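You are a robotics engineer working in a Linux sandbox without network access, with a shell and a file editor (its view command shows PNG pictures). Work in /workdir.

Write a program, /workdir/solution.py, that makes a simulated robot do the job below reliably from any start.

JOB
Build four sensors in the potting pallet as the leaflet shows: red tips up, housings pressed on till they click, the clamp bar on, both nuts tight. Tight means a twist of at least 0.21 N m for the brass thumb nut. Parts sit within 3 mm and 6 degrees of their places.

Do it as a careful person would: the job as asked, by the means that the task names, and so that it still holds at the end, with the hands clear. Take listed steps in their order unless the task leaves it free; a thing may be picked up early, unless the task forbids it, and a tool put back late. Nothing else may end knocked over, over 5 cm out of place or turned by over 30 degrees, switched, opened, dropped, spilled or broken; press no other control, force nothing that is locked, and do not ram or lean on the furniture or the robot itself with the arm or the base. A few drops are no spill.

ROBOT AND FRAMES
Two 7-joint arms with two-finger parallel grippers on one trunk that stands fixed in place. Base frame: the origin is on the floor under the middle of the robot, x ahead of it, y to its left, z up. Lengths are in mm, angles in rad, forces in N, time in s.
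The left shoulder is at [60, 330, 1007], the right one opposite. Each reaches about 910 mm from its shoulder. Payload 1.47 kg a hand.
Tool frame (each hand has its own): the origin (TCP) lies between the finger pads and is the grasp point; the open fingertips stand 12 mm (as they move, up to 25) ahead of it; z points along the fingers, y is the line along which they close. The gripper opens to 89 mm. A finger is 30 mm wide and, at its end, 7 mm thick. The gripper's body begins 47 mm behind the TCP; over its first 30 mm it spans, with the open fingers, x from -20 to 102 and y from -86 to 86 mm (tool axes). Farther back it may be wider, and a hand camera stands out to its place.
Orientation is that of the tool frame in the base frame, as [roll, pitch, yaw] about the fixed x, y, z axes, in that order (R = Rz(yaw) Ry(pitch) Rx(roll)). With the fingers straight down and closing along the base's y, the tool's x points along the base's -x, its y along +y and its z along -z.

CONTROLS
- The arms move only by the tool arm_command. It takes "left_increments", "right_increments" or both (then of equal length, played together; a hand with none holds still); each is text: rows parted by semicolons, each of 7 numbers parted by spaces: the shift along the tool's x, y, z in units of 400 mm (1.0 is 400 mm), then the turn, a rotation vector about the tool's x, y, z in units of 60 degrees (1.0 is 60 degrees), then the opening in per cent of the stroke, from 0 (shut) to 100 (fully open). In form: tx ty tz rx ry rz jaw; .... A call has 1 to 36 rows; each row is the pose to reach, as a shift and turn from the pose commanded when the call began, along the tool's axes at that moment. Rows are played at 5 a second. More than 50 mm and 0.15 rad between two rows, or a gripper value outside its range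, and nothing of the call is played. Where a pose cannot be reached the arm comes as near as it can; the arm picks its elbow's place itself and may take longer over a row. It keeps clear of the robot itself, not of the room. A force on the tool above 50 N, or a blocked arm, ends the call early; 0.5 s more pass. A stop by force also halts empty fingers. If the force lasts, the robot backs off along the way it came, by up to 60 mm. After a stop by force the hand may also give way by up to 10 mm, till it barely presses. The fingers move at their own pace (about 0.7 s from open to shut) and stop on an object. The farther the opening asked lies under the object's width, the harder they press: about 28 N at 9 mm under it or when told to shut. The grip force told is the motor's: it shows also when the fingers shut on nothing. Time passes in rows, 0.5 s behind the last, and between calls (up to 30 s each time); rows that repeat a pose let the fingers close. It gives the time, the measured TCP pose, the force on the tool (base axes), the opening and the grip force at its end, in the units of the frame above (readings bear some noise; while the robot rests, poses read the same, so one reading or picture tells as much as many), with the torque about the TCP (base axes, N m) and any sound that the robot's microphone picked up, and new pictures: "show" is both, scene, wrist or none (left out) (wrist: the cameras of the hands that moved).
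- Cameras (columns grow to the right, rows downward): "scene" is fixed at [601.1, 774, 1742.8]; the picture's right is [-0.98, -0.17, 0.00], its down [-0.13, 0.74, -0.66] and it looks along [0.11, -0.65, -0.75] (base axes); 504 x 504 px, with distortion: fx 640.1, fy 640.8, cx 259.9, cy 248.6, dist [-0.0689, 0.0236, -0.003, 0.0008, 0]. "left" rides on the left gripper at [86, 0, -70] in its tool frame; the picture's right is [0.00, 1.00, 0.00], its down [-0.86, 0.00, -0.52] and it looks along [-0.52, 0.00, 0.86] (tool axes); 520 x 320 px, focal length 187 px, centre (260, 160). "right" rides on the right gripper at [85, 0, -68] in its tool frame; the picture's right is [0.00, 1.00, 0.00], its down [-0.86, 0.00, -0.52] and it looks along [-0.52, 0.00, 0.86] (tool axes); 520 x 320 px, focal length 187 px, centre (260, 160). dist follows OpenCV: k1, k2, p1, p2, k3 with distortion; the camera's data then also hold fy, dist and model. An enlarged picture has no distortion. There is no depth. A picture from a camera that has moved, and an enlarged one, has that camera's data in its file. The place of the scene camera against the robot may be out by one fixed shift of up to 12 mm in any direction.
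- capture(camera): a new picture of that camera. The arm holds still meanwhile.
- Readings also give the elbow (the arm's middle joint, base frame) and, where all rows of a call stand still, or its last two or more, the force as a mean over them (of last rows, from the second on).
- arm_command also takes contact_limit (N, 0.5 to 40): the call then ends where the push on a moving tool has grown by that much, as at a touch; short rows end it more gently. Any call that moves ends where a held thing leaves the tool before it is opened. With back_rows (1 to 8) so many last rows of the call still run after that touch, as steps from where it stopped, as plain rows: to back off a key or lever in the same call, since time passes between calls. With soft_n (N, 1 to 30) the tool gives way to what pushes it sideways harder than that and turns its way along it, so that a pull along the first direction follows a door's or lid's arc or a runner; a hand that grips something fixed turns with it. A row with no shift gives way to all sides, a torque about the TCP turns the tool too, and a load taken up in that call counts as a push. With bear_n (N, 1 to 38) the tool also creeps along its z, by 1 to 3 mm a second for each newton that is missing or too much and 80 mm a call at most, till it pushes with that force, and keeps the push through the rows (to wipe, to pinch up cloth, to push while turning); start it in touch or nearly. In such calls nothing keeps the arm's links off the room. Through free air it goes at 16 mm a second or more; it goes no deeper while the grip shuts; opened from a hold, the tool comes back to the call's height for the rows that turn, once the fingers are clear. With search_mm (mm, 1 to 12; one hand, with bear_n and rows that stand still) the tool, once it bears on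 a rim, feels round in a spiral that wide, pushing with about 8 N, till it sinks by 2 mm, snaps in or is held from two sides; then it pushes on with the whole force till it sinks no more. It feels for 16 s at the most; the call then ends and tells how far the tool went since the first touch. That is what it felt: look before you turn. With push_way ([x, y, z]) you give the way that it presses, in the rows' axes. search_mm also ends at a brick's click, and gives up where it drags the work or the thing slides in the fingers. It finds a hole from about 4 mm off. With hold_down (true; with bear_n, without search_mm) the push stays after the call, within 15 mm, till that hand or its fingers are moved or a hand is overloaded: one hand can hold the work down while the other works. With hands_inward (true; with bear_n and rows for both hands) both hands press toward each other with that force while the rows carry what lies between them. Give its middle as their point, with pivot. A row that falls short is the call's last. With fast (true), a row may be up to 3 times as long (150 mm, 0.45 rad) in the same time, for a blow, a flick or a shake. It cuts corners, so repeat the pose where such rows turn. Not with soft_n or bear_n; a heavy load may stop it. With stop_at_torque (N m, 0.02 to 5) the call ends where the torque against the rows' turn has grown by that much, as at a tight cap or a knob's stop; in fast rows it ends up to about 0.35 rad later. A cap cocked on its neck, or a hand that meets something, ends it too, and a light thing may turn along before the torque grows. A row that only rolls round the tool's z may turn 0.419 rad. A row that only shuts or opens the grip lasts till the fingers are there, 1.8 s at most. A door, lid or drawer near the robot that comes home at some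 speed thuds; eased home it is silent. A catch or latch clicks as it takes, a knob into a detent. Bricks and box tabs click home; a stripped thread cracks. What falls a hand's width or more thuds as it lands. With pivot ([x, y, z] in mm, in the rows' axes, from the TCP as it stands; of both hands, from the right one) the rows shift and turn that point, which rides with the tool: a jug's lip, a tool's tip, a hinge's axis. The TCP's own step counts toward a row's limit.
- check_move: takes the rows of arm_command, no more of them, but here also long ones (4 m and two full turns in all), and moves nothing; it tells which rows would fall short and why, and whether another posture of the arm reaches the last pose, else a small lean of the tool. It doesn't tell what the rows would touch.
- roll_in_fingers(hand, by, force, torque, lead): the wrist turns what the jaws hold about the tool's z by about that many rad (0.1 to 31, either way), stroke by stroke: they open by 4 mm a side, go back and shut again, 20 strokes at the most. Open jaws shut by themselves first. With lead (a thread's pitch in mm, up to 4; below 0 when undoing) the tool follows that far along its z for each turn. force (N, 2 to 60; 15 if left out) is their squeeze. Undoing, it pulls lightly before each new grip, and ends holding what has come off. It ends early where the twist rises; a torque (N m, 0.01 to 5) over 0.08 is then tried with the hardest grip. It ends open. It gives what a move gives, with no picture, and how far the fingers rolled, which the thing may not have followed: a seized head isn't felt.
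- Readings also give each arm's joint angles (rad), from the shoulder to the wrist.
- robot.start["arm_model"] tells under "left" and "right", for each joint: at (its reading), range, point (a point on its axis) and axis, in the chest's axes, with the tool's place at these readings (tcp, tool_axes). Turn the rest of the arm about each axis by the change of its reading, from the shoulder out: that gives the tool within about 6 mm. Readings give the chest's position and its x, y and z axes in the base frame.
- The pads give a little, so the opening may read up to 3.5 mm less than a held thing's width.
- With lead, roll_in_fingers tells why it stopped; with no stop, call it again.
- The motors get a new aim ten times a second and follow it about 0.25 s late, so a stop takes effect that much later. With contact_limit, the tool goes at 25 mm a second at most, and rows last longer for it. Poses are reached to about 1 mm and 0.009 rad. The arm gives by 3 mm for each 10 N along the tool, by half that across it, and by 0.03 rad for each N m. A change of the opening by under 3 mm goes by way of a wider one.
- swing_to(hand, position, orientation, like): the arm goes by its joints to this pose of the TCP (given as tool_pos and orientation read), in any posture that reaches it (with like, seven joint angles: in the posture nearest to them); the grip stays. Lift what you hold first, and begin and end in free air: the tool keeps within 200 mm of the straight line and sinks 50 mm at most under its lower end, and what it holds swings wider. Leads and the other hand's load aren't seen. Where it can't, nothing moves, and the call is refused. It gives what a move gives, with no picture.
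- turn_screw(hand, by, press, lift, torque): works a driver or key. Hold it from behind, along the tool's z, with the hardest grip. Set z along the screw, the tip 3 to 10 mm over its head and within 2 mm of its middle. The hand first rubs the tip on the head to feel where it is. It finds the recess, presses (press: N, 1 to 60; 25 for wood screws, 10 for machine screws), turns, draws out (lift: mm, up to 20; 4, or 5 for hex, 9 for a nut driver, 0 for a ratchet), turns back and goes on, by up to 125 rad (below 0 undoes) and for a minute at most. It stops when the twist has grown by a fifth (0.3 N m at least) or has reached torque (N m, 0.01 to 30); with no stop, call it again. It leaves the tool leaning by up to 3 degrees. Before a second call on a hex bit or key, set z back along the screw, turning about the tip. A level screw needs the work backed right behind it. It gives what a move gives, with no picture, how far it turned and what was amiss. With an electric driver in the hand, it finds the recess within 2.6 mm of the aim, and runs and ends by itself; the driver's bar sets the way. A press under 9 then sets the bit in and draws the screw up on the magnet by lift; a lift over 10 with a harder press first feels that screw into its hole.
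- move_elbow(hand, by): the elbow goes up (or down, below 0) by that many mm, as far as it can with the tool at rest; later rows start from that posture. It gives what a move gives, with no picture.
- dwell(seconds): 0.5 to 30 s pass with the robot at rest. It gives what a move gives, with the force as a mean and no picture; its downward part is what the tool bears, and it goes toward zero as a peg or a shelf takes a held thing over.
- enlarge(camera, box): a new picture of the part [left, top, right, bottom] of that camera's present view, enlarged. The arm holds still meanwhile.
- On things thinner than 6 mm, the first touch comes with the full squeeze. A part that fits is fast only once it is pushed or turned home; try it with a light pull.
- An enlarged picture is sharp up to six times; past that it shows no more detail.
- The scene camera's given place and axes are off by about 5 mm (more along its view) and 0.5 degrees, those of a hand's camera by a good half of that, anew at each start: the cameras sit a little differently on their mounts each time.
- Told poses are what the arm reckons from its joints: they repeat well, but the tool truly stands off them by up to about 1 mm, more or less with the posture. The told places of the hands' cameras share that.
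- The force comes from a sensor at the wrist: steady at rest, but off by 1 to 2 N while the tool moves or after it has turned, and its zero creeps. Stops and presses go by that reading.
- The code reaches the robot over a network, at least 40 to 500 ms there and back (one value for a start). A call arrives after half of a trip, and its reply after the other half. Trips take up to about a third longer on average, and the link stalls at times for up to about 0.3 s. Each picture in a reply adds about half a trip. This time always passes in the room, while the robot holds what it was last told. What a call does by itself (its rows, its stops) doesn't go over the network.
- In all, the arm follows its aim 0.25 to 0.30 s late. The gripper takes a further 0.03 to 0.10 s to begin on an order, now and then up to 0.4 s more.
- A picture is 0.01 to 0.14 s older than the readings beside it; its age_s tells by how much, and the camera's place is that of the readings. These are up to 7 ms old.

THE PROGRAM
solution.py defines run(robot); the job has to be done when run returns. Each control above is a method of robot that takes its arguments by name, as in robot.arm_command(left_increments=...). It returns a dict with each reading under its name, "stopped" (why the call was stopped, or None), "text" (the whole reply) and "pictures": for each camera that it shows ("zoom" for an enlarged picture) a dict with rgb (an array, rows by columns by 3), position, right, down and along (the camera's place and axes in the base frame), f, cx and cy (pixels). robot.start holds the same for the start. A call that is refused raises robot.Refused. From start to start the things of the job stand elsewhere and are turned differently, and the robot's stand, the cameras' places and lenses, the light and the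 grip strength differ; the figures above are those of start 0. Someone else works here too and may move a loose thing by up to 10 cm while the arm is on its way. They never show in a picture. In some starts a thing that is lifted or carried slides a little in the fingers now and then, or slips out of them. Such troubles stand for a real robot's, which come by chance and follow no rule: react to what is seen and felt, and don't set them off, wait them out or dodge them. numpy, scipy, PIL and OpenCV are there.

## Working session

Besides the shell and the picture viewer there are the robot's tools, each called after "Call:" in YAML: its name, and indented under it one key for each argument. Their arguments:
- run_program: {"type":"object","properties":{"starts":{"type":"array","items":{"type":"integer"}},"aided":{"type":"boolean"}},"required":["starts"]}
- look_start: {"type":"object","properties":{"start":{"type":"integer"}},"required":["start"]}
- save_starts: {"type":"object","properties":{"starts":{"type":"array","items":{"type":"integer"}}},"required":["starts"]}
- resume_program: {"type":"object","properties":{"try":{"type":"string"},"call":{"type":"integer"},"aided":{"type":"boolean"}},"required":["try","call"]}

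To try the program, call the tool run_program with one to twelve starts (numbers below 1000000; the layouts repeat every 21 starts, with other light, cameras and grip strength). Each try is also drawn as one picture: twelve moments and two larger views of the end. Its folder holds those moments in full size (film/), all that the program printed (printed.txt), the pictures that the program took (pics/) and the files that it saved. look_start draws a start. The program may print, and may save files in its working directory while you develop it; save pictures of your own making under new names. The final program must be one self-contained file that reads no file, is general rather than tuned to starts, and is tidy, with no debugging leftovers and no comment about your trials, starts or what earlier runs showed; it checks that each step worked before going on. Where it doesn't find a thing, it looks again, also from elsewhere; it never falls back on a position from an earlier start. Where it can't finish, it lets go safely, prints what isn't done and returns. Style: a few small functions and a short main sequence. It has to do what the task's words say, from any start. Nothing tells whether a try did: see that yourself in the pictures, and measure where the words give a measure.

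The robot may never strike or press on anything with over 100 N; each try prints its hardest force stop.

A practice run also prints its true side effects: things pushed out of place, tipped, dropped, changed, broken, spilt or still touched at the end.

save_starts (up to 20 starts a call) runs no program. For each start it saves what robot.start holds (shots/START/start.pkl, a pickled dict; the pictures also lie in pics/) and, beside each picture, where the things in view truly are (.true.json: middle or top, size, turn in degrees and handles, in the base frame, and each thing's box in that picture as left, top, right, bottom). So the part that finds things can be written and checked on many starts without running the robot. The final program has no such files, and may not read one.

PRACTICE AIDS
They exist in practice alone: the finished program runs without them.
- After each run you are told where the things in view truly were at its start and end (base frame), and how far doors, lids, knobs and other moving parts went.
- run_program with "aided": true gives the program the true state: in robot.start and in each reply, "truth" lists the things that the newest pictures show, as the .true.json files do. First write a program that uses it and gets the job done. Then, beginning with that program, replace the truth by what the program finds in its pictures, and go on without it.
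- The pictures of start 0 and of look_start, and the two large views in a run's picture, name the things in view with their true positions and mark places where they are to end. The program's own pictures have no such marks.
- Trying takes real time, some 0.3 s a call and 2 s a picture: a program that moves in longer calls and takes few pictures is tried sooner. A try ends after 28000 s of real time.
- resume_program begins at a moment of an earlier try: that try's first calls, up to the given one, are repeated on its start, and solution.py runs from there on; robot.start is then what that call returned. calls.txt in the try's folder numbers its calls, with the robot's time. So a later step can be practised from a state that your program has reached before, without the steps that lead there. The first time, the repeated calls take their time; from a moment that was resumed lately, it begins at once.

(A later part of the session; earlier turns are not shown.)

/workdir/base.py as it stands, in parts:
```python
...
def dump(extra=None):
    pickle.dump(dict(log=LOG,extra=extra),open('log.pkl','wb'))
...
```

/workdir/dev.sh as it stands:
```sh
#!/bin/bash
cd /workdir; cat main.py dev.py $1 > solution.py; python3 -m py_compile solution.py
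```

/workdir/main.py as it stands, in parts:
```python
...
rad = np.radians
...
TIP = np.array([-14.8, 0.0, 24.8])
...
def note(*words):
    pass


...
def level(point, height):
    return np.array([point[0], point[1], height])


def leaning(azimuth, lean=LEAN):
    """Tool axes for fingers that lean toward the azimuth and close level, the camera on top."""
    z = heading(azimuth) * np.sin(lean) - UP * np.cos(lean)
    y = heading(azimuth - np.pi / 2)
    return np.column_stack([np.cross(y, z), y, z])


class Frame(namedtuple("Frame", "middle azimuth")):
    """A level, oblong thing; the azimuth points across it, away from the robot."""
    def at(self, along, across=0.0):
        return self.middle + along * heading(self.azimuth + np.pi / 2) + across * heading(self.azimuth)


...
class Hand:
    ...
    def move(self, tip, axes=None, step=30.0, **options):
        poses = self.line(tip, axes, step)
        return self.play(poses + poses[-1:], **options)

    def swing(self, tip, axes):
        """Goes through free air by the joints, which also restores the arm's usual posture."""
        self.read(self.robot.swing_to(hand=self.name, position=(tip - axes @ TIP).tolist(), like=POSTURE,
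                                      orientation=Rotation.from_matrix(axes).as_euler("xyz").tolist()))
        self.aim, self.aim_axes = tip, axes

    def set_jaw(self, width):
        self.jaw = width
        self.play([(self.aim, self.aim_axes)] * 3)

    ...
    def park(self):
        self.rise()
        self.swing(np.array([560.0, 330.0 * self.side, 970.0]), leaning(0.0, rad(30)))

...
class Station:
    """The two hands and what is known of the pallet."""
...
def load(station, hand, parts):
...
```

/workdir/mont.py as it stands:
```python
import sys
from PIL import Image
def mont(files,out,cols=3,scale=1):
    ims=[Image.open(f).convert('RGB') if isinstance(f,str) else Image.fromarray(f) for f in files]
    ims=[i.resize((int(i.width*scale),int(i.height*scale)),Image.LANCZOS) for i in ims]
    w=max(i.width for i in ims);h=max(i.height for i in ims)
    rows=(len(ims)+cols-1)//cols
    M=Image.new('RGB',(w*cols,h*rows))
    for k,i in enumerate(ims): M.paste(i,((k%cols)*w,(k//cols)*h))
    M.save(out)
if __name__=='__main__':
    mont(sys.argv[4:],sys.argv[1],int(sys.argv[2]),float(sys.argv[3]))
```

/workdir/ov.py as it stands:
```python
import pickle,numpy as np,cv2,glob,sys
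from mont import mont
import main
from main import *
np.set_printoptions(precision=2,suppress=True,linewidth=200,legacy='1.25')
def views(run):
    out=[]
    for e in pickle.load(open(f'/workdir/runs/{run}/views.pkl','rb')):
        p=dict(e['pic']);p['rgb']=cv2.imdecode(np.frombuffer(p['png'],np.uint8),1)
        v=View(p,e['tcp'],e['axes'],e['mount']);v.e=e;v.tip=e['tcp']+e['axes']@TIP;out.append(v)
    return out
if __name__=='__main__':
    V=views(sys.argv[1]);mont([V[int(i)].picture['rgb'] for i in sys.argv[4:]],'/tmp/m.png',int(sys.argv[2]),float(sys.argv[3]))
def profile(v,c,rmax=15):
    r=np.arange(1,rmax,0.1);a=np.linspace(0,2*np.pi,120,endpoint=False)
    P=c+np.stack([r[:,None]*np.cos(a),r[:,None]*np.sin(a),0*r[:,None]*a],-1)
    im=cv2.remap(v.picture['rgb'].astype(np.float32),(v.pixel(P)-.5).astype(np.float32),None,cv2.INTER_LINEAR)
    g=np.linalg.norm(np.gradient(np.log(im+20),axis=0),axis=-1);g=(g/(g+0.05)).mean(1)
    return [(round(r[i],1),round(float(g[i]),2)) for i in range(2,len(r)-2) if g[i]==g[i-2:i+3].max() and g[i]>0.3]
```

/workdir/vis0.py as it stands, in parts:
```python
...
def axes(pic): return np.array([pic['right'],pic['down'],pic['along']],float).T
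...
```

View /workdir/start0/pics/000_scene.png

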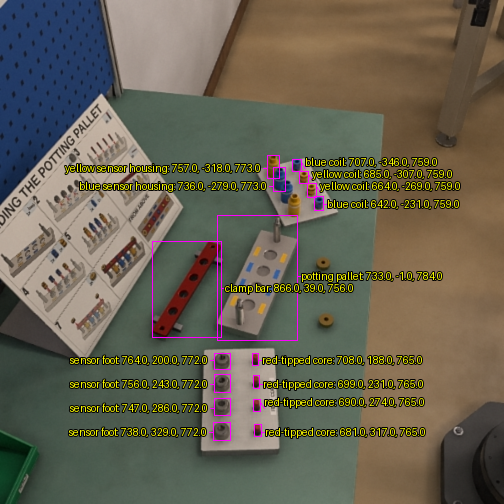

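```bash
cd /workdir && cut -c1-260 runs/010_start1/log.txt | head -150; ls runs/010_start1 runs/010_start1/film
```

```text
[21 t34 v5] calibrated right [8, 8, 8, 8, 8] [ 1.6  -0.84 -0.63  0.24 -0.03  0.2   1.4   1.56  0.53 -0.54] 0.12
[41 t61 v11] calibrated left [8, 8, 8, 8, 8] [-0.37 -1.36 -2.25 -0.14 -0.23  0.46 -1.04  2.22  0.2  -0.53] 0.10
[49 t72 v13] candidates foot grey [(0.48, [781.0, 324.0]), (0.42, [756.0, 288.0]), (0.39, [704.0, 218.0]), (0.37, [730.0, 253.0]), (0.25, [743.0, 96.0]), (0.14, [775.0, 146.0])]
[53 t78 v14] pick foot grey 0.35 [781.99 325.51 782.  ] [0.74 1.28 0.  ]
[56 t82 v14] gripped True 26.10 [  0.09  -0.15 -12.53] [-0.2  0.4  0.1]
[60 t90 v15] pallet 8 [752.75  17.36 760.  ] 2.19 0.31
[63 t94 v16] in hand foot 0.61 [-0.11  0.18 -1.  ] 26.10
[65 t98 v16] lowered True [-0.25 -0.29 -0.51] [ 0.1  0.4 -0.2]
[66 t99 v16] inserted [ 0.38 -0.66 -0.58] 0.42 [-0.9  0.9  5.4]
[70 t106 v16] candidates foot grey [(0.48, [781.0, 324.0]), (0.42, [756.0, 288.0]), (0.39, [704.0, 218.0]), (0.37, [730.0, 253.0]), (0.25, [743.0, 96.0]), (0.14, [775.0, 146.0])]
[74 t111 v17] pick foot grey 0.40 [756.71 289.7  782.  ] [0.96 1.26 0.  ]
[77 t115 v17] gripped False 0.00 [-0.14 -0.11 -0.63] [-0.3  0.6  0.3]
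[81 t122 v18] pallet 8 [753.08  17.1  760.  ] 2.18 0.24
[84 t126 v19] in hand foot 0.07 [-5.19  7.56 -6.  ] 0.00
[86 t130 v19] lowered True [-0.28 -0.04 -6.39] [ 0.  -0.3  0. ]
[87 t131 v19] inserted [ 0.12  0.46 -9.89] -3.89 [-0.4  1.   2.8]
[91 t138 v19] candidates foot grey [(0.48, [781.0, 324.0]), (0.42, [756.0, 288.0]), (0.39, [704.0, 218.0]), (0.37, [730.0, 253.0]), (0.25, [743.0, 96.0]), (0.14, [775.0, 146.0])]
[95 t143 v20] pick foot grey 0.51 [704.94 218.45 782.  ] [1.13 0.92 0.  ]
[98 t148 v20] gripped True 26.10 [ -0.6    0.11 -12.81] [ 0.1 -0.4 -0.3]
[102 t154 v21] pallet 8 [752.84  17.25 760.  ] 2.19 0.32
[105 t158 v22] in hand foot 0.61 [0.44 0.03 0.  ] 26.10
[107 t162 v22] lowered True [-0.01  0.18  0.19] [-0.8 -0.7  1. ]
[108 t163 v22] inserted [0.27 0.08 0.11] 0.11 [-3.7  0.4  7.3]
[112 t170 v22] candidates foot grey [(0.48, [781.0, 324.0]), (0.42, [756.0, 288.0]), (0.39, [704.0, 218.0]), (0.37, [730.0, 253.0]), (0.25, [743.0, 96.0]), (0.14, [775.0, 146.0])]
[116 t174 v23] pick foot grey 0.43 [730.53 254.23 782.  ] [0.87 1.27 0.  ]
[119 t179 v23] gripped True 26.10 [  0.38   0.3  -13.  ] [-0.1  0.   0.1]
[123 t186 v24] pallet 8 [752.65  17.17 760.  ] 2.16 0.18
[126 t190 v25] in hand foot 0.67 [-0.16  0.13 -1.  ] 26.10
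[128 t194 v25] lowered True [ 0.15  0.02 -0.6 ] [0.9 0.  0.6]
[129 t195 v25] inserted [ 0.33 -0.06 -0.78] 0.22 [-2.7  1.1  7.2]
[133 t202 v25] candidates core red [(0.62, [709.0, 323.0]), (0.6, [683.0, 288.0]), (0.57, [735.0, 358.0]), (0.52, [658.0, 252.0]), (-0.0, [490.0, 95.0]), (0.0, [490.0, 95.0])]
[137 t207 v26] pick core red 0.62 [709.24 323.57 785.  ] [ 0.33  0.9  -0.  ]
[140 t212 v26] gripped True 10.10 [ -0.25  -0.08 -18.7 ] [-0.5  0.1  0.1]
[144 t220 v27] pallet 7 [751.46  18.19 760.  ] 2.95 0.26
[147 t223 v28] in hand core 0.00 [-11.   -10.88  -9.  ] 10.10
[149 t228 v28] lowered True [ 1.01 -0.18 -1.95] [-0.9  1.1  7.5]
[150 t230 v28] inserted [ 3.32 -0.31 -2.29] 6.71 [ 0.8  1.1 11.1]
[154 t236 v28] candidates core red [(0.62, [709.0, 323.0]), (0.6, [683.0, 288.0]), (0.57, [735.0, 358.0]), (0.52, [658.0, 252.0]), (-0.0, [490.0, 95.0]), (0.0, [490.0, 95.0])]
[158 t241 v29] pick core red 0.61 [683.25 287.83 785.  ] [-0.02  0.01 -0.  ]
[161 t246 v29] gripped True 10.10 [  0.31   0.41 -19.18] [ 0.2 -0.4 -0.2]
[165 t253 v30] pallet 8 [751.75  18.11 760.  ] 2.94 0.21
[168 t256 v31] in hand core 0.27 [-0.04 -0.79 -7.  ] 10.10
[170 t261 v31] lowered True [ 0.12 -0.4  -7.09] [-0.2  0.2  0. ]
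[171 t262 v31] inserted [  0.02  -0.4  -11.49] -4.49 [-0.2  0.6  0.2]
[175 t268 v31] candidates core red [(0.62, [709.0, 323.0]), (0.6, [683.0, 288.0]), (0.57, [735.0, 358.0]), (0.52, [658.0, 252.0]), (-0.0, [490.0, 95.0]), (0.0, [490.0, 95.0])]
[179 t273 v32] pick core red 0.61 [734.87 359.07 785.  ] [ 0.37  1.02 -0.  ]
[182 t278 v32] gripped True 10.10 [ -0.05  -0.03 -19.01] [0.  0.  0.1]
[186 t286 v33] pallet 7 [751.5   18.58 760.  ] 2.97 0.12
[189 t289 v34] in hand core 0.55 [-0.06 -0.28 -2.  ] 10.10
[191 t294 v34] lowered True [-0.05 -0.27 -1.  ] [-1.1  0.   1.5]
[192 t295 v34] inserted [ 0.21 -0.47 -1.09] 0.91 [-4.   1.3  7.8]
[196 t302 v34] candidates core red [(0.62, [709.0, 323.0]), (0.6, [683.0, 288.0]), (0.57, [735.0, 358.0]), (0.52, [658.0, 252.0]), (-0.0, [490.0, 95.0]), (0.0, [490.0, 95.0])]
[200 t307 v35] pick core red 0.61 [657.94 252.07 785.  ] [ 0.41 -0.11 -0.  ]
[203 t312 v35] gripped True 10.10 [  0.03   0.2  -18.81] [0.3 0.1 0.3]
[207 t318 v36] pallet 7 [751.48  17.9  760.  ] 2.91 0.25
[210 t322 v37] in hand core -0.00 [-10.94 -10.93  -9.  ] 10.10
[212 t327 v37] lowered False [ 1.25 -0.52 -2.15] [-0.4  0.   0.8]
[213 t328 v37] inserted [ 3.56  0.35 -2.5 ] 6.50 [-0.1  1.   5.5]
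[225 t344 v39] candidates coil yellow [(0.7, [607.0, -258.0]), (0.7, [629.0, -221.0]), (0.3, [704.0, -206.0]), (0.27, [627.0, -329.0]), (0.16, [705.0, -215.0]), (0.16, [634.0, -323.0])]
[229 t350 v40] pick coil yellow 0.71 [ 606.69 -258.11  770.  ] [ 0.15  0.36 -0.  ]
[232 t355 v40] gripped True 18.70 [  0.42  -0.21 -17.  ] [ 0.3 -0.1  0. ]
[236 t362 v41] pallet 8 [750.76  18.36 760.  ] 3.00 0.28
[239 t365 v42] in hand coil 0.64 [-0.34  0.19  1.  ] 18.70
[241 t372 v42] lowered True [-0.16 -0.21  1.26] [-0.3  0.1  0.1]
[242 t374 v42] inserted [0.83 0.55 1.11] 0.11 [-1.8 -0.9  5.8]
[246 t380 v42] candidates coil blue [(0.71, [584.0, -296.0]), (0.7, [652.0, -183.0]), (0.26, [677.0, -247.0]), (0.23, [652.0, -287.0]), (0.07, [681.0, -257.0]), (0.04, [661.0, -291.0])]
[250 t385 v43] pick coil blue 0.66 [ 583.87 -295.69  770.  ] [0.05 0.52 0.  ]
[253 t390 v43] gripped True 18.70 [  0.1   0.2 -17. ] [-0.1  0.1  0.2]
[257 t398 v44] pallet 8 [750.89  18.24 760.  ] 2.95 0.19
[260 t401 v45] in hand coil 0.63 [0.18 0.37 1.  ] 18.70
[262 t408 v45] lowered True [0.05 0.3  1.07] [0.4 0.1 0.1]
[263 t409 v45] inserted [0.83 0.39 1.02] 0.02 [-0.7 -0.3  5.6]
[267 t416 v45] candidates coil blue [(0.71, [584.0, -296.0]), (0.7, [652.0, -183.0]), (0.26, [677.0, -247.0]), (0.23, [652.0, -287.0]), (0.07, [681.0, -257.0]), (0.04, [661.0, -291.0])]
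[271 t421 v46] pick coil blue 0.67 [ 651.57 -182.73  770.  ] [-0.04  0.56 -0.  ]
[274 t426 v46] gripped True 18.30 [  0.1  -0.1 -16.8] [ 0.   0.1 -0.2]
[278 t432 v47] pallet 8 [750.95  18.5  760.  ] 2.97 0.20
[281 t436 v48] in hand coil 0.62 [0.31 0.38 1.  ] 18.30
[283 t442 v48] lowered True [ 0.16 -0.04  1.47] [0.2 0.3 0. ]
[284 t444 v48] inserted [ 0.16  0.06 -3.73] -4.73 [0.2 0.1 0.1]
[288 t450 v48] candidates coil yellow [(0.7, [607.0, -258.0]), (0.7, [629.0, -221.0]), (0.3, [704.0, -206.0]), (0.27, [627.0, -329.0]), (0.16, [705.0, -215.0]), (0.16, [634.0, -323.0])]
[292 t455 v49] pick coil yellow 0.71 [ 629.28 -220.22  770.  ] [ 0.1   0.77 -0.  ]
[295 t460 v49] gripped True 18.30 [ -0.1    0.41 -17.3 ] [0.1 0.2 0.6]
[299 t467 v50] pallet 8 [750.95  18.72 760.  ] 2.97 0.28
[302 t470 v51] in hand coil 0.65 [0.24 0.31 1.  ] 18.30
[304 t477 v51] lowered True [ 0.18 -0.08  0.77] [-0.1  0.1 -0.6]
[305 t478 v51] inserted [0.98 0.23 0.82] -0.18 [-1.7 -0.8  4.8]
[309 t484 v51] candidates housing yellow [(0.39, [635.0, -324.0]), (0.36, [702.0, -215.0]), (0.0, [490.0, -475.0]), (0.0, [490.0, -475.0]), (0.0, [490.0, -475.0]), (0.0, [490.0, -475.0])]
[313 t489 v52] pick housing yellow 0.41 [ 634.17 -325.85  799.  ] [-0.79 -1.62  0.  ]
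[316 t495 v52] gripped True 26.10 [ -0.06  -0.17 -30.12] [-0.2  0.   0.2]
[320 t502 v53] pallet 8 [750.83  18.6  760.  ] 3.05 0.28
[323 t505 v54] in hand housing 0.61 [-0.81  0.16 -6.  ] 26.10
[325 t513 v54] lowered True [ 0.23  0.34 -4.8 ] [ 0.2 -0.3  1.9]
[326 t514 v54]   >> arm_command heard: snap
[326 t514 v54] inserted [-0.07  0.34 -5.8 ] 0.20 [-1.9 -2.   6.3]
[327 t516 v54] press 8 [-2.5 -2.2  5.6] [748.35  84.76 789.12]
[328 t517 v54] press 12 [-2.6 -1.7  8. ] [748.31  84.87 789.05]
[329 t519 v54] press 16 [-2.9 -2.5 12.2] [748.56  84.9  789.01]
[330 t520 v54] press 20 [-2.4 -1.6 16.3] [748.67  85.01 788.88]
[331 t522 v54] press 24 [-3.  -1.4 19.4] [749.14  85.31 788.35]
[332 t523 v54] press 28 [ 2.   1.2 13.9] [749.01  85.11 778.44]
[333 t525 v54] press 32 [ 2.1  0.7 15.9] [749.84  85.54 769.05]
[334 t527 v54] press 36 [ 0.3 -1.3 23. ] [751.73  86.13 764.34]
[335 t530 v54] pressed [  4.28   1.87 -29.98]
[339 t536 v54] candidates housing blue [(0.47, [679.0, -252.0]), (0.45, [657.0, -288.0]), (0.0, [490.0, -475.0]), (0.0, [490.0, -475.0]), (0.0, [490.0, -475.0]), (0.0, [490.0, -475.0])]
[343 t541 v55] pick housing blue 0.39 [ 679.04 -249.98  799.  ] [-0.13  1.66 -0.  ]
[346 t547 v55] gripped True 25.70 [ -0.19  -0.35 -28.9 ] [ 0.3 -0.2  2.7]
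[350 t554 v56] pallet 5 [750.85  18.48 760.  ] 3.02 0.29
[353 t557 v57] in hand housing 0.57 [-1.04 -0.06 -8.  ] 25.70
[355 t564 v57]   >> arm_command heard: snap
[355 t564 v57] lowered True [ 0.63  0.36 -6.49] [ 0.  -0.3  2.8]
[356 t566 v57] inserted [ 0.64  0.46 -6.66] 1.34 [-1.4 -1.2  7.6]
[357 t567 v57] press 8 [-3.9 -2.3  5.8] [751.79  41.25 790.34]
[358 t569 v57] press 12 [-1.9 -1.7  8.5] [751.58  41.19 790.2 ]
[359 t570 v57] press 16 [-2.6 -1.8 11.9] [751.53  41.27 789.84]
[360 t572 v57] press 20 [-3.2 -2.3 16.2] [752.28  41.63 789.82]
[361 t573 v57] press 24 [-3.1 -2.1 19.5] [752.39  41.45 789.36]
[362 t574 v57] press 28 [ 0.2  0.1 19.9] [752.34  41.54 785.61]
[363 t576 v57] press 32 [ 0.4 -0.2 20.1] [752.75  41.69 778.31]
[364 t578 v57] press 36 [ 0.6 -0.4 20.3] [753.34  41.91 768.41]
[365 t580 v57] pressed [  2.88   1.22 -28.2 ]
[369 t587 v57] candidates housing blue [(0.47, [679.0, -252.0]), (0.45, [657.0, -288.0]), (0.0, [490.0, -475.0]), (0.0, [490.0, -475.0]), (0.0, [490.0, -475.0]), (0.0, [490.0, -475.0])]
[373 t592 v58] pick housing blue 0.40 [ 656.68 -288.15  799.  ] [-0.04  0.16 -0.  ]
[376 t597 v58] gripped True 26.10 [ -0.09  -0.38 -29.99] [0. 0. 0.]
[380 t604 v59] pallet 6 [751.21  18.67 760.  ] 2.95 0.22
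[383 t608 v60] in hand housing 0.58 [-0.22  0.33 -5.  ] 26.10
[385 t615 v60] lowered True [-0.26 -0.05 -4.79] [-0.2  0.8  0.4]
[386 t616 v60] inserted [ 0.13 -0.01 -9.89] -4.89 [0.1 0.4 0.3]
[387 t618 v60] press 8 [-0.3 -0.2  1.4] [752.64  -3.5  780.12]
[388 t620 v60] press 12 [-3.3 -1.9  7.8] [752.37  -3.01 779.03]
[389 t621 v60] press 16 [-5.2 -2.6 13.3] [752.42  -3.11 778.88]
[390 t622 v60] press 20 [-2.9 -1.1 15.9] [752.18  -3.44 778.74]
[391 t624 v60] press 24 [-2.8 -1.2 19. ] [752.13  -3.57 778.68]
[392 t625 v60] press 28 [-3.  -1.6 24.2] [753.1   -3.39 777.96]
[393 t627 v60] press 32 [-1.5 -2.2 27. ] [754.18  -3.03 777.02]
[394 t628 v60] press 36 [ 0.3 -0.7 24.8] [753.28  -3.03 769.72]
[395 t630 v60] pressed [  0.59   0.72 -23.79]
[399 t637 v60] candidates housing yellow [(0.39, [635.0, -324.0]), (0.36, [702.0, -215.0]), (0.0, [490.0, -475.0]), (0.0, [490.0, -475.0]), (0.0, [490.0, -475.0]), (0.0, [490.0, -475.0])]
[403 t642 v61] pick housing yellow 0.40 [ 701.58 -212.83  799.  ] [-0.1   2.24  0.  ]
[406 t648 v61] gripped True 25.70 [ -0.24   0.34 -30.4 ] [ 0.2 -0.1  0. ]
[410 t654 v62] pallet 4 [751.22  18.7  760.  ] 2.97 0.27
[413 t657 v63] in hand housing 0.58 [ 0.12  0.38 -6.  ] 25.70
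[415 t665 v63] lowered True [-0.18  0.22 -5.19] [ 0.2 -0.3  1.3]
[416 t666 v63]   >> arm_command heard: snap
[416 t666 v63] inserted [ 0.07  0.02 -6.48] -0.48 [-2.4 -1.4  6.8]
[417 t668 v63] press 8 [-2.5 -0.8  4.7] [754.97 -47.51 788.45]
[418 t669 v63] press 12 [-2.1 -0.6  9.9] [755.07 -47.48 788.3 ]
[419 t670 v63] press 16 [-2.7 -0.5 12.7] [755.2  -47.51 788.23]
[420 t672 v63] press 20 [-2.4 -0.8 17.4] [755.79 -47.17 788.41]
[421 t673 v63] press 24 [-2.5 -1.4 20. ] [756.15 -47.19 788.05]
[422 t675 v63] press 28 [ 0.1 -0.3 18.9] [755.96 -47.24 782.45]
runs/010_start1:
calls.txt
film
film.png
log.txt
pics
printed.txt
solution.py
views.pkl

runs/010_start1/film:
00_0s.png
01_37s.png
02_60s.png
03_95s.png
04_122s.png
05_173s.png
06_220s.png
07_306s.png
08_380s.png
09_523s.png
10_615s.png
11_689s.png
```

```bash
cd /workdir && python3 ov.py 010_start1 3 0.5 14 16 17 18 19 26 28 31 34 37 && python3 -c "
from ov import *
V=views('010_start1')
for i,v in enumerate(V): print(i,v.e['by'],v.picture['rgb'].shape,round(v.picture['f']),v.tip.round(1),v.e['opening'])
" | head -42
```

```text
0 look_from (320, 520, 3) 318 [668.3 -31.9 957.8] 88.9
1 look_from (320, 520, 3) 408 [719.4   0.5 877.3] 88.9
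2 look_from (320, 520, 3) 389 [691.   31.8 854.4] 88.9
3 look_from (320, 520, 3) 391 [719.8 -38.2 854.8] 88.9
4 look_from (320, 520, 3) 422 [666.  -23.7 852.9] 88.9
5 look_from (320, 520, 3) 521 [734.8  10.  949.5] 88.9
6 look_from (320, 520, 3) 318 [668.6  32.1 957.4] 88.9
7 look_from (320, 520, 3) 408 [722.5  29.8 877.1] 88.9
8 look_from (320, 520, 3) 389 [694.5  -0.8 854.9] 88.9
9 look_from (320, 520, 3) 391 [723.   68.7 854.3] 88.9
10 look_from (320, 520, 3) 423 [668.9  54.5 852.7] 88.9
11 look_from (320, 520, 3) 521 [737.8  20.5 950. ] 88.9
12 survey (320, 520, 3) 355 [639.  243.7 961.8] 88.9
13 survey (320, 520, 3) 355 [638.9 333.6 961.5] 88.9
14 pick (320, 520, 3) 936 [781.5 324.2 835. ] 47.6
15 track_pallet (320, 520, 3) 451 [678.5 -18.  875.1] 26.1
16 in_hand (320, 520, 3) 936 [755.3 -48.9 774.9] 26.1
17 pick (320, 520, 3) 936 [756.2 288.6 835.1] 48.0
18 track_pallet (320, 520, 3) 447 [678.2   3.6 875. ] 0.0
19 in_hand (320, 520, 3) 936 [753.8  -5.3 775. ] 0.0
20 pick (320, 520, 3) 936 [704.  217.7 835.2] 48.0
21 track_pallet (320, 520, 3) 449 [677.6  25.4 875.3] 26.1
22 in_hand (320, 520, 3) 936 [752.1  39.1 775.6] 26.1
23 pick (320, 520, 3) 936 [729.6 253.1 835.1] 48.0
24 track_pallet (320, 520, 3) 449 [676.5  47.1 875.5] 26.1
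25 in_hand (320, 520, 3) 936 [749.7  83.2 774.7] 26.1
26 pick (320, 520, 3) 936 [708.4 322.3 834.9] 32.0
27 track_pallet (320, 520, 3) 449 [679.3 -18.9 875. ] 10.1
28 in_hand (320, 520, 3) 936 [755.1 -47.7 803.1] 10.1
29 pick (320, 520, 3) 936 [683.2 288.3 834.6] 31.6
30 track_pallet (320, 520, 3) 447 [677.3   3.3 875.2] 10.1
31 in_hand (320, 520, 3) 936 [752.8  -3.6 803. ] 10.1
32 pick (320, 520, 3) 936 [734.6 357.3 834.6] 31.6
33 track_pallet (320, 520, 3) 449 [676.4  25.6 874.9] 10.1
34 in_hand (320, 520, 3) 936 [749.9  40.5 802.4] 10.1
35 pick (320, 520, 3) 936 [657.6 252.3 834.7] 31.6
36 track_pallet (320, 520, 3) 451 [674.5  47.1 875.1] 10.1
37 in_hand (320, 520, 3) 936 [747.7  83.7 802.7] 10.1
38 survey (320, 520, 3) 355 [ 638.8 -333.9  962.1] 88.9
39 survey (320, 520, 3) 355 [ 639.1 -244.   961.9] 88.9
40 pick (320, 520, 3) 936 [ 606.5 -259.4  834.9] 41.0
41 track_pallet (320, 520, 3) 451 [674.3  47.1 874.8] 18.7
```

View /tmp/m.png

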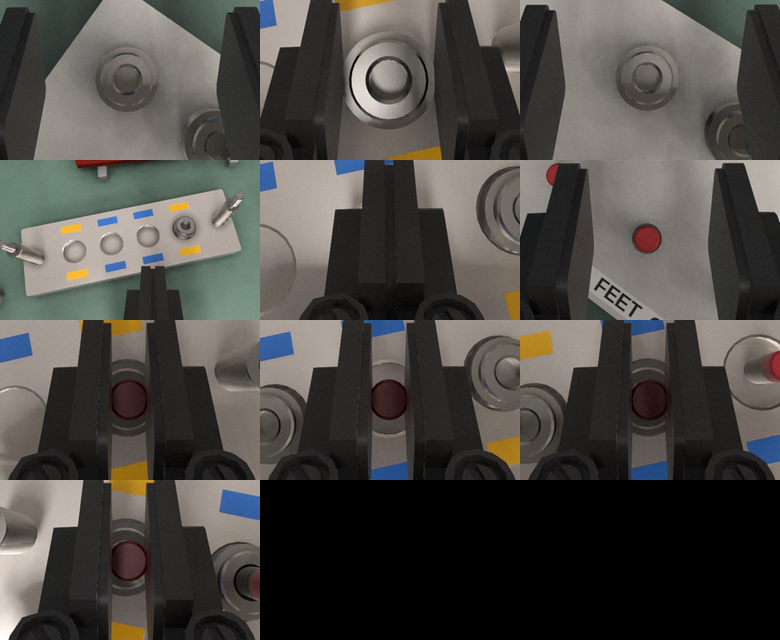

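```bash
cd /workdir && cat kin.py | head -60; python3 - <<'E'
import json,glob,numpy as np
for s in range(20):
    f=glob.glob(f'shots/{s}/pics/*scene*.true.json')+glob.glob(f'shots/{s}/*scene*.true.json')
    T=json.load(open(f[0]))
    T=T if isinstance(T,list) else T.get('things',T)
    if s==0: print(T[0])
    o=[]
    for t in T:
        if 'bar' in t['name'] or 'pallet' in t['name']: o.append((t['name'][:7],t.get('middle'),t.get('turn',t.get('turn_deg')),t.get('size')))
    print(s,o)
E
```

```text
import numpy as np, pickle
from scipy.spatial.transform import Rotation as Rot
from scipy.optimize import least_squares
S=pickle.load(open('/workdir/shots/0/start.pkl','rb'))
def fk(m,q,all=False):
    R=np.eye(3);t=np.zeros(3);pts=[];axs=[]
    for a,p,q0,qi in zip(m['axis'],m['point'],m['at'],q):
        a=np.array(a);a=a/np.linalg.norm(a);p=np.array(p)
        pts.append(R@p+t+[0,0,1007]);axs.append(R@a)
        Rj=Rot.from_rotvec(a*(qi-q0)).as_matrix()
        t=R@(p-Rj@p)+t;R=R@Rj
    P=R@np.array(m['tcp'])+t+[0,0,1007]; Q=R@np.array(m['tool_axes']).T
    return (P,Q,np.array(pts),np.array(axs)) if all else (P,Q)
def ik(m,P,Q,q0):
    lo,hi=np.array(m['range']).T
    def f(q):
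        p,R=fk(m,q)
        return np.r_[p-P,300*Rot.from_matrix(Q.T@R).as_rotvec(),0.05*(q-q0)]
    r=least_squares(f,np.clip(q0,lo+1e-3,hi-1e-3),bounds=(lo,hi))
    return r.x,np.linalg.norm(r.fun[:6])
{'name': 'potting pallet', 'centre': [733.0, -1.0, 784.0], 'size': [250.0, 80.0, 89.0], 'yaw': -99.0, 'tilt': 0, 'foot_top_z': [740.0, 829.0], 'box': [217, 215, 297, 340]}
0 [('potting', None, None, [250.0, 80.0, 89.0]), ('clamp b', None, None, [240.0, 30.0, 8.0])]
1 [('potting', None, None, [250.0, 80.0, 89.0]), ('clamp b', None, None, [240.0, 30.0, 8.0])]
2 [('potting', None, None, [250.0, 80.0, 89.0]), ('clamp b', None, None, [240.0, 30.0, 8.0])]
3 [('potting', None, None, [250.0, 80.0, 89.0]), ('clamp b', None, None, [240.0, 30.0, 8.0])]
4 [('potting', None, None, [250.0, 80.0, 89.0]), ('clamp b', None, None, [240.0, 30.0, 8.0])]
5 [('potting', None, None, [250.0, 80.0, 89.0]), ('clamp b', None, None, [240.0, 30.0, 8.0])]
6 [('potting', None, None, [250.0, 80.0, 89.0]), ('clamp b', None, None, [240.0, 30.0, 8.0])]
7 [('potting', None, None, [250.0, 80.0, 89.0]), ('clamp b', None, None, [240.0, 30.0, 8.0])]
8 [('potting', None, None, [250.0, 80.0, 89.0]), ('clamp b', None, None, [240.0, 30.0, 8.0])]
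9 [('potting', None, None, [250.0, 80.0, 89.0]), ('clamp b', None, None, [240.0, 30.0, 8.0])]
10 [('potting', None, None, [250.0, 80.0, 89.0]), ('clamp b', None, None, [240.0, 30.0, 8.0])]
11 [('potting', None, None, [250.0, 80.0, 89.0]), ('clamp b', None, None, [240.0, 30.0, 8.0])]
12 [('potting', None, None, [250.0, 80.0, 89.0]), ('clamp b', None, None, [240.0, 30.0, 8.0])]
13 [('potting', None, None, [250.0, 80.0, 89.0]), ('clamp b', None, None, [240.0, 30.0, 8.0])]
14 [('potting', None, None, [250.0, 80.0, 89.0]), ('clamp b', None, None, [240.0, 30.0, 8.0])]
15 [('potting', None, None, [250.0, 80.0, 89.0]), ('clamp b', None, None, [240.0, 30.0, 8.0])]
16 [('potting', None, None, [250.0, 80.0, 89.0]), ('clamp b', None, None, [240.0, 30.0, 8.0])]
17 [('potting', None, None, [250.0, 80.0, 89.0]), ('clamp b', None, None, [240.0, 30.0, 8.0])]
18 [('potting', None, None, [250.0, 80.0, 89.0]), ('clamp b', None, None, [240.0, 30.0, 8.0])]
19 [('potting', None, None, [250.0, 80.0, 89.0]), ('clamp b', None, None, [240.0, 30.0, 8.0])]
```

View /workdir/runs/010_start1/film.png

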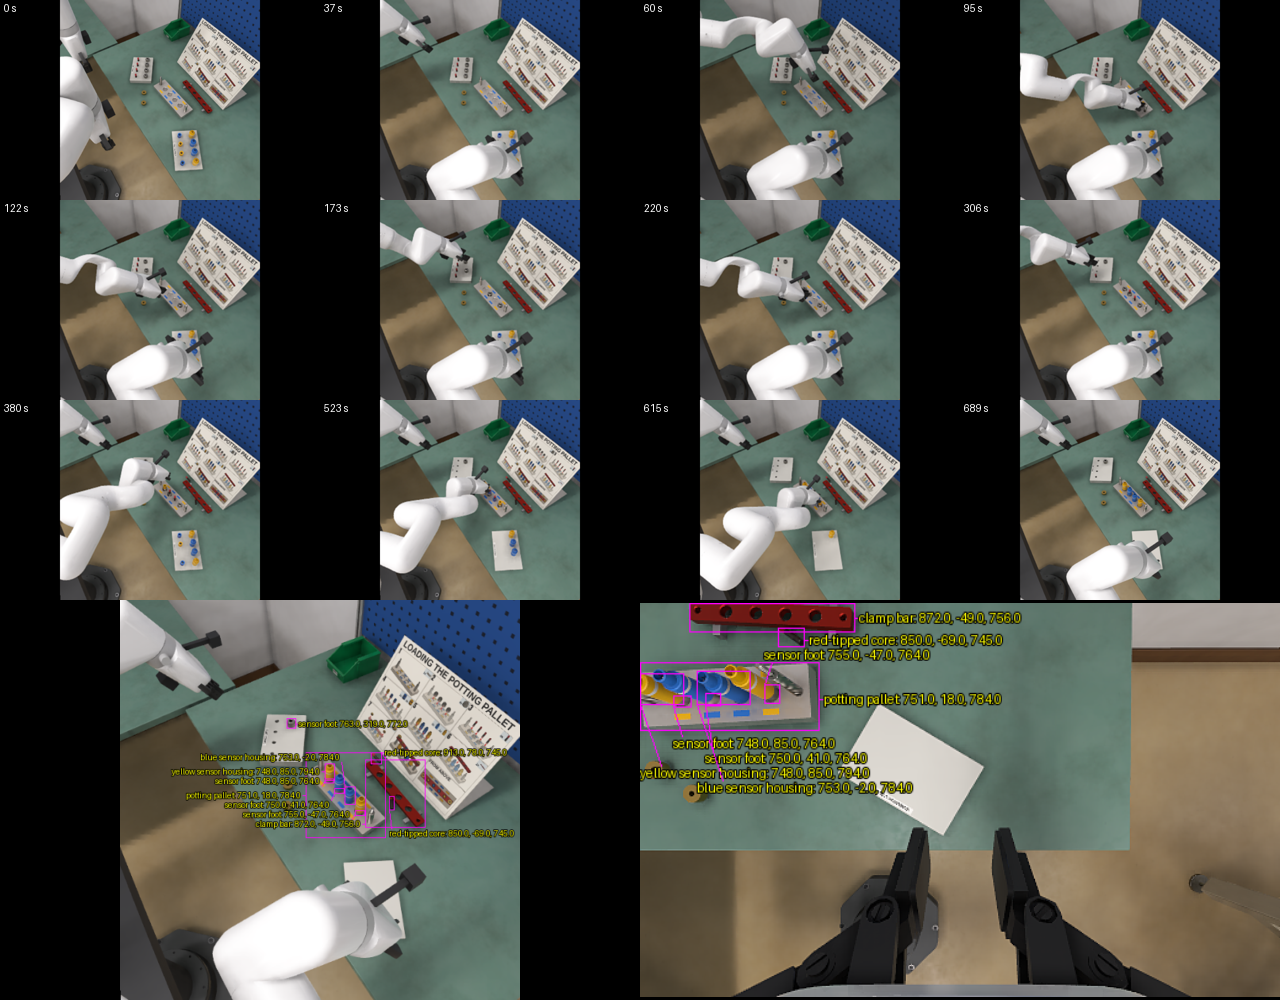

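```bash
cd /workdir && python3 - <<'E'
import json,glob,numpy as np,pickle
L=[]
for s in range(20):
    f=glob.glob(f'shots/{s}/pics/*scene*.true.json')+glob.glob(f'shots/{s}/*scene*.true.json')
    T=json.load(open(f[0]))
    T=T if isinstance(T,list) else T.get('things',T)
    p=[t for t in T if 'pallet' in t['name']][0];b=[t for t in T if 'bar' in t['name']][0]
    S=pickle.load(open(f'shots/{s}/start.pkl','rb'))
    print(s,p['centre'][:2],p['yaw'],b['centre'][:2],b['yaw'],'dx',b['centre'][0]-p['centre'][0],S['chest position'],np.round(S['chest axes'][0],3), [t['name'] for t in T if not any(k in t['name'] for k in('pallet','bar','coil','core','foot','housing'))])
    L.append((p['centre'],p['yaw'],b['centre'],b['yaw']))
pickle.dump(L,open('layouts.pkl','wb'))
S=pickle.load(open('shots/0/start.pkl','rb'))
for k,v in S['arm_model']['left'].items(): print(k,v)
E
ls runs/00[2-9]*/pics | head -80
```

```text
0 [733.0, -1.0] -99.0 [866.0, 39.0] -103.0 dx 133.0 [-0.0, -0.2, 1007.1] [ 1. -0.  0.] []
1 [753.0, 17.0] -88.0 [872.0, -49.0] -93.0 dx 119.0 [0.1, 0.1, 1006.9] [ 1. -0.  0.] []
2 [735.0, -6.0] -103.0 [853.0, 38.0] -87.0 dx 118.0 [0.0, 0.1, 1007.0] [ 1. -0.  0.] []
3 [735.0, 17.0] -102.0 [878.0, -29.0] -87.0 dx 143.0 [-0.0, -0.2, 1007.0] [ 1. -0.  0.] []
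4 [754.0, 6.0] -85.0 [850.0, 0.0] -90.0 dx 96.0 [0.0, -0.0, 1007.1] [ 1. -0.  0.] []
5 [752.0, 2.0] -92.0 [855.0, -32.0] -87.0 dx 103.0 [0.1, -0.0, 1007.0] [ 1. -0.  0.] []
6 [735.0, 17.0] -98.0 [846.0, 11.0] -94.0 dx 111.0 [0.1, 0.0, 1007.0] [1. 0. 0.] []
7 [729.0, 18.0] -89.0 [841.0, 25.0] -98.0 dx 112.0 [0.0, 0.1, 1006.8] [ 1. -0.  0.] []
8 [723.0, 16.0] -76.0 [854.0, -6.0] -97.0 dx 131.0 [0.0, 0.1, 1007.1] [ 1. -0.  0.] []
9 [702.0, -10.0] -87.0 [868.0, 96.0] -55.0 dx 166.0 [-0.0, -0.1, 1007.0] [ 1. -0.  0.] []
10 [712.0, 19.0] -98.0 [826.0, 67.0] -89.0 dx 114.0 [-0.1, 0.0, 1006.8] [ 1. -0.  0.] []
11 [727.0, -4.0] -101.0 [861.0, -35.0] -87.0 dx 134.0 [-0.1, -0.1, 1007.0] [1. 0. 0.] []
12 [732.0, 13.0] -84.0 [839.0, -58.0] -90.0 dx 107.0 [-0.2, 0.1, 1007.1] [ 1. -0.  0.] []
13 [749.0, 13.0] -83.0 [857.0, 25.0] -89.0 dx 108.0 [0.1, 0.0, 1007.1] [ 1. -0.  0.] []
14 [707.0, -6.0] -96.0 [824.0, -116.0] -102.0 dx 117.0 [-0.1, -0.1, 1007.1] [ 1. -0.  0.] []
15 [731.0, 23.0] -91.0 [840.0, -46.0] -80.0 dx 109.0 [-0.3, -0.0, 1007.0] [ 1. -0.  0.] []
16 [743.0, -16.0] -85.0 [847.0, 35.0] -85.0 dx 104.0 [0.2, 0.1, 1007.0] [ 1. -0.  0.] []
17 [734.0, 1.0] -95.0 [865.0, 0.0] -95.0 dx 131.0 [0.0, 0.0, 1006.9] [ 1. -0.  0.] []
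18 [714.0, 14.0] -92.0 [850.0, -80.0] -97.0 dx 136.0 [-0.1, -0.1, 1007.0] [ 1. -0.  0.] []
19 [739.0, 21.0] -97.0 [857.0, -66.0] -86.0 dx 118.0 [0.1, -0.0, 1007.0] [ 1. -0.  0.] []
at [-0.91106, -0.27035, 0.14486, 2.04762, 0.03875, 1.3624, 2.36248]
range [[-3.05433, 3.05433], [-2.02458, 2.05949], [-3.05433, 3.05433], [-0.05236, 3.15905], [-3.05433, 3.05433], [-1.65806, 3.10669], [-3.05433, 3.05433]]
point [[60.0, 330.0, 0.0], [60.0, 330.0, 0.0], [12.0, 268.2, 282.4], [48.7, 303.1, 296.2], [300.6, 547.7, 301.0], [300.6, 547.7, 301.0], [354.5, 601.2, 203.9]]
axis [[0.0, 0.0, -1.0], [-0.7902, 0.6129, 0.0], [0.1637, 0.2111, -0.9637], [-0.6966, 0.7164, 0.0385], [-0.6957, -0.6877, 0.2074], [-0.7029, 0.7113, 0.0006], [0.0008, -0.0001, 1.0]]
slides [False, False, False, False, False, False, False]
tcp [354.4, 601.2, 54.1]
tool_axes [[-1.0, -0.0003, 0.0008], [-0.0003, 1.0, 0.0001], [-0.0008, 0.0001, -1.0]]
runs/002_start0/pics:
000_left.json
000_left.png
000_right.json
000_right.png
000_scene.json
000_scene.png
002_left.json
002_left.png
002_scene.json
002_scene.png
003_zoom.json
003_zoom.png
004_zoom.json
004_zoom.png
005_zoom.json
005_zoom.png
006_zoom.json
006_zoom.png
007_zoom.json
007_zoom.png
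008_left.json
008_left.png
009_left.json
009_left.png
012_right.json
012_right.png
012_scene.json
012_scene.png

runs/003_start0/pics:
000_left.json
000_left.png
000_right.json
000_right.png
000_scene.json
000_scene.png
004_zoom.json
004_zoom.png
005_left.json
005_left.png
006_zoom.json
006_zoom.png
007_zoom.json
007_zoom.png
008_zoom.json
008_zoom.png
009_left.json
009_left.png
010_zoom.json
010_zoom.png
011_zoom.json
011_zoom.png
012_zoom.json
012_zoom.png
014_zoom.json
014_zoom.png
015_left.json
015_left.png
015_scene.json
015_scene.png
016_zoom.json
016_zoom.png
017_zoom.json
017_zoom.png
018_zoom.json
018_zoom.png
019_zoom.json
019_zoom.png
021_right.json
021_right.png
023_zoom.json
023_zoom.png
024_zoom.json
024_zoom.png
025_zoom.json
025_zoom.png
026_zoom.json
026_zoom.png
027_right.json
```

```bash
cd /workdir && cat > reach.py <<'E'
import numpy as np,pickle
from main import *
L=pickle.load(open('/workdir/layouts.pkl','rb'))
def stretch(tip,axes,side):
    """distance shoulder->joint 6 minus the full stretch (negative = reachable)"""
    S=np.array([60,330*side,1007.]);tcp=tip-axes@TIP
    d=tcp-247*axes[:,2]-S;par=d@axes[:,2];perp=np.sqrt(d@d-par*par)
    return np.hypot(perp-76,par)-649
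def fr(c,yaw,z): return Frame(np.array([c[0],c[1],z]),rad(yaw+90))
if __name__=='__main__':
  for s,(pc,py,bc,by) in enumerate(L):
    B=fr(bc,by,746);P=fr(pc,py,760)
    o=f'{s:2d} dx{bc[0]-pc[0]:4.0f} dy{bc[1]-pc[1]:5.0f} '
    for side in (1,-1):
        tip=B.at(127*side)
        o+=' | '
        for psi in (0,20,40,55):
            r=[(l) for l in range(10,66) if stretch(tip,leaning(B.azimuth-rad(psi)*side,rad(l)),side)<-2]
            o+=f' {psi}:{r[0] if r else "--"}'
    print(o)
E
python3 reach.py
```

```text
 0 dx 133 dy   40  |  0:36 20:40 40:59 55:-- |  0:30 20:26 40:26 55:28
 1 dx 119 dy  -66  |  0:40 20:39 40:44 55:65 |  0:27 20:27 40:30 55:37
 2 dx 118 dy   44  |  0:23 20:22 40:24 55:29 |  0:32 20:31 40:35 55:45
 3 dx 143 dy  -46  |  0:36 20:34 40:37 55:45 |  0:34 20:34 40:41 55:65
 4 dx  96 dy   -6  |  0:26 20:26 40:28 55:35 |  0:26 20:26 40:28 55:35
 5 dx 103 dy  -34  |  0:29 20:27 40:29 55:34 |  0:27 20:27 40:31 55:41
 6 dx 111 dy   -6  |  0:26 20:26 40:30 55:40 |  0:24 20:23 40:24 55:28
 7 dx 112 dy    7  |  0:26 20:27 40:33 55:48 |  0:22 20:21 40:21 55:24
 8 dx 131 dy  -22  |  0:32 20:32 40:39 55:59 |  0:24 20:22 40:23 55:27
 9 dx 166 dy  106  |  0:11 20:10 40:10 55:10 |  0:-- 20:-- 40:-- 55:--
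10 dx 114 dy   48  |  0:16 20:16 40:17 55:21 |  0:26 20:25 40:27 55:32
11 dx 134 dy  -31  |  0:31 20:29 40:31 55:37 |  0:28 20:29 40:33 55:45
12 dx 107 dy  -71  |  0:29 20:27 40:29 55:35 |  0:20 20:20 40:22 55:27
13 dx 108 dy   12  |  0:26 20:25 40:28 55:35 |  0:31 20:30 40:33 55:42
14 dx 117 dy -110  |  0:38 20:38 40:45 55:-- |  0:10 20:10 40:10 55:10
15 dx 109 dy  -69  |  0:24 20:21 40:21 55:23 |  0:26 20:27 40:34 55:60
16 dx 104 dy   51  |  0:21 20:20 40:21 55:25 |  0:31 20:31 40:35 55:46
17 dx 131 dy   -1  |  0:33 20:34 40:40 55:60 |  0:28 20:26 40:28 55:33
18 dx 136 dy  -94  |  0:38 20:38 40:44 55:-- |  0:18 20:17 40:19 55:22
19 dx 118 dy  -87  |  0:33 20:30 40:32 55:37 |  0:26 20:27 40:32 55:45
```

```bash
cd /workdir
cat > t1.py <<'E'

def trial(robot):
    st = Station(robot); h = st.left
    h.park(); h.set_jaw(0)
    P = Frame(np.array([753., 17., 760.]), rad(2.2)); stud = level(P.at(108), 829)
    lam = rad(38); axes = leaning(0, lam)
    h.swing(np.array([800., 125., 880.]), axes)
    for back in (30, 50, 65, 80, 95, 110, 125):
        for lat in (0, 18, 36, 52):
            tip = stud + [back, lat, 0]
            h.move(level(tip, 815 if back > 40 else 835))
            h.move(level(tip, 805 if back > 40 else 825))
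            free = h.move(level(tip, 746), step=2, contact_limit=3)
            z = h.tip[2]
            rel = h.axes.T @ (stud - h.tcp)
            note("probe", back, lat, free, 829 - z, rel, h.force)
            h.move(level(h.aim, 815 if back > 40 else 835))
    h.park()
E
./dev.sh t1.py
```

```text
(no output)
```

Call:
run_program:
  starts: [1]

```text
start 1: the program ran to its end; ended at 277 s after 117 calls; force stops 0; side effects: none; picture: runs/011_start1/film.png
truly, at the start (base frame, mm): potting pallet middle [753.0, 17.0, 784.0], turned -88.0 degrees; sensor foot middle [782.0, 325.0, 772.0], turned -126.0 degrees; red-tipped core middle [735.0, 359.0, 765.0], turned -126.0 degrees; yellow coil middle [630.0, -221.0, 759.0], turned -121.0 degrees; sensor foot middle [756.0, 290.0, 772.0], turned -126.0 degrees; red-tipped core middle [709.0, 324.0, 765.0], turned -126.0 degrees; blue coil middle [652.0, -183.0, 759.0], turned -121.0 degrees; sensor foot middle [731.0, 254.0, 772.0], turned -126.0 degrees; red-tipped core middle [684.0, 288.0, 765.0], turned -126.0 degrees; blue coil middle [584.0, -296.0, 759.0], turned -121.0 degrees; sensor foot middle [705.0, 218.0, 772.0], turned -126.0 degrees; red-tipped core middle [658.0, 252.0, 765.0], turned -126.0 degrees; yellow coil middle [607.0, -258.0, 759.0], turned -121.0 degrees; clamp bar middle [872.0, -49.0, 756.0], turned -93.0 degrees; yellow sensor housing middle [634.0, -326.0, 773.0], turned -121.0 degrees; blue sensor housing middle [657.0, -288.0, 773.0], turned -121.0 degrees
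truly, at the end (base frame, mm): potting pallet middle [753.0, 17.0, 784.0], turned -88.0 degrees; sensor foot middle [782.0, 325.0, 772.0], turned -126.0 degrees; red-tipped core middle [735.0, 359.0, 765.0], turned -126.0 degrees; yellow coil middle [630.0, -221.0, 759.0], turned -121.0 degrees; sensor foot middle [756.0, 290.0, 772.0], turned -126.0 degrees; red-tipped core middle [709.0, 324.0, 765.0], turned -126.0 degrees; blue coil middle [652.0, -183.0, 759.0], turned -121.0 degrees; sensor foot middle [731.0, 254.0, 772.0], turned -126.0 degrees; red-tipped core middle [684.0, 288.0, 765.0], turned -126.0 degrees; blue coil middle [584.0, -296.0, 759.0], turned -121.0 degrees; sensor foot middle [705.0, 218.0, 772.0], turned -126.0 degrees; red-tipped core middle [658.0, 252.0, 765.0], turned -126.0 degrees; yellow coil middle [607.0, -258.0, 759.0], turned -121.0 degrees; clamp bar middle [872.0, -49.0, 756.0], turned -93.0 degrees; yellow sensor housing middle [634.0, -326.0, 773.0], turned -121.0 degrees; blue sensor housing middle [657.0, -288.0, 773.0], turned -121.0 degrees
```

```bash
cd /workdir && cut -c1-200 runs/011_start1/log.txt
```

```text
[6 t16 v-1] probe 30 0 False 51.56 [ -7.3   -0.09 -34.76] [0.9 0.  0. ]
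[10 t24 v-1] probe 30 18 False 39.56 [-14.55  18.9  -25.18] [ 0.2  0.4 -0.2]
[14 t33 v-1] probe 30 36 False 51.16 [ -6.83  35.57 -33.87] [-0.3  0.3  0.2]
[18 t43 v-1] probe 30 52 False 54.16 [ -4.75  52.81 -36.03] [-0.4  1.5  0.2]
[22 t51 v-1] probe 50 0 False 55.86 [-19.79   0.24 -49.96] [ 1.  -0.3 -0.2]
[26 t58 v-1] probe 50 18 False 56.26 [-19.66  17.6  -50.25] [ 1.1 -0.3 -0.4]
[30 t66 v-1] probe 50 36 False 56.16 [-19.85  36.   -50.29] [ 1.1 -0.2 -0.8]
[34 t75 v-1] probe 50 52 False 65.36 [-13.97  52.94 -57.45] [0.2 1.8 0.5]
[38 t84 v-1] probe 65 0 False 68.56 [-24.49   0.09 -69.67] [ 0.7 -0.1  0.1]
[42 t93 v-1] probe 65 18 False 68.17 [-24.27  18.4  -68.84] [1.8 0.  0.9]
[46 t102 v-1] probe 65 36 False 68.56 [-23.49  36.24 -68.87] [ 0.1 -0.4  0.3]
[50 t112 v-1] probe 65 52 False 79.26 [-16.69  52.29 -77.21] [0.1 0.1 0. ]
[54 t122 v-1] probe 80 0 False 70.96 [-33.66   0.54 -79.96] [ 0.  -0.5 -0.3]
[58 t131 v-1] probe 80 18 False 72.46 [-32.35  18.99 -80.83] [0.1 0.3 0. ]
[62 t142 v-1] probe 80 36 True 82.75 [-26.39  36.32 -89.5 ] [-0.1  0.2 -0.4]
[66 t152 v-1] probe 80 52 True 82.45 [-26.    52.29 -88.84] [ 0.  -0.2  0. ]
[70 t161 v-1] probe 95 0 False 59.56 [-52.34   0.6  -80.08] [-0.1 -0.1  0.6]
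[74 t169 v-1] probe 95 18 False 60.86 [-51.16  18.6  -80.81] [-0.1  0.2  0.3]
[78 t179 v-1] probe 95 36 True 82.25 [-37.91  36.   -97.85] [ 0.1 -0.2  0.7]
[82 t189 v-1] probe 95 52 True 82.85 [-37.48  52.66 -98.35] [ 0.5 -0.3  0.2]
[86 t199 v-1] probe 110 0 False 73.17 [ -56.57    0.34 -100.23] [0.7 0.6 0.6]
[90 t209 v-1] probe 110 18 False 72.66 [-56.35  18.15 -99.82] [0.6 0.1 0.2]
[94 t219 v-1] probe 110 36 True 83.15 [ -48.73   36.43 -107.53] [-0.3  0.4 -0.1]
[98 t229 v-1] probe 110 52 True 83.05 [ -48.73   51.93 -107.43] [ 0.2 -0.5  0.1]
[102 t240 v-1] probe 125 0 True 83.05 [ -60.82    0.19 -116.82] [-0.1  0.2  0. ]
[106 t250 v-1] probe 125 18 True 82.65 [ -60.67   18.11 -116.22] [ 0.  -0.2  0. ]
[110 t261 v-1] probe 125 36 True 82.95 [ -60.66   36.31 -116.59] [ 0.2 -0.4 -0.3]
[114 t271 v-1] probe 125 52 True 82.85 [ -60.82   52.49 -116.65] [0.5 0.3 0.1]
```

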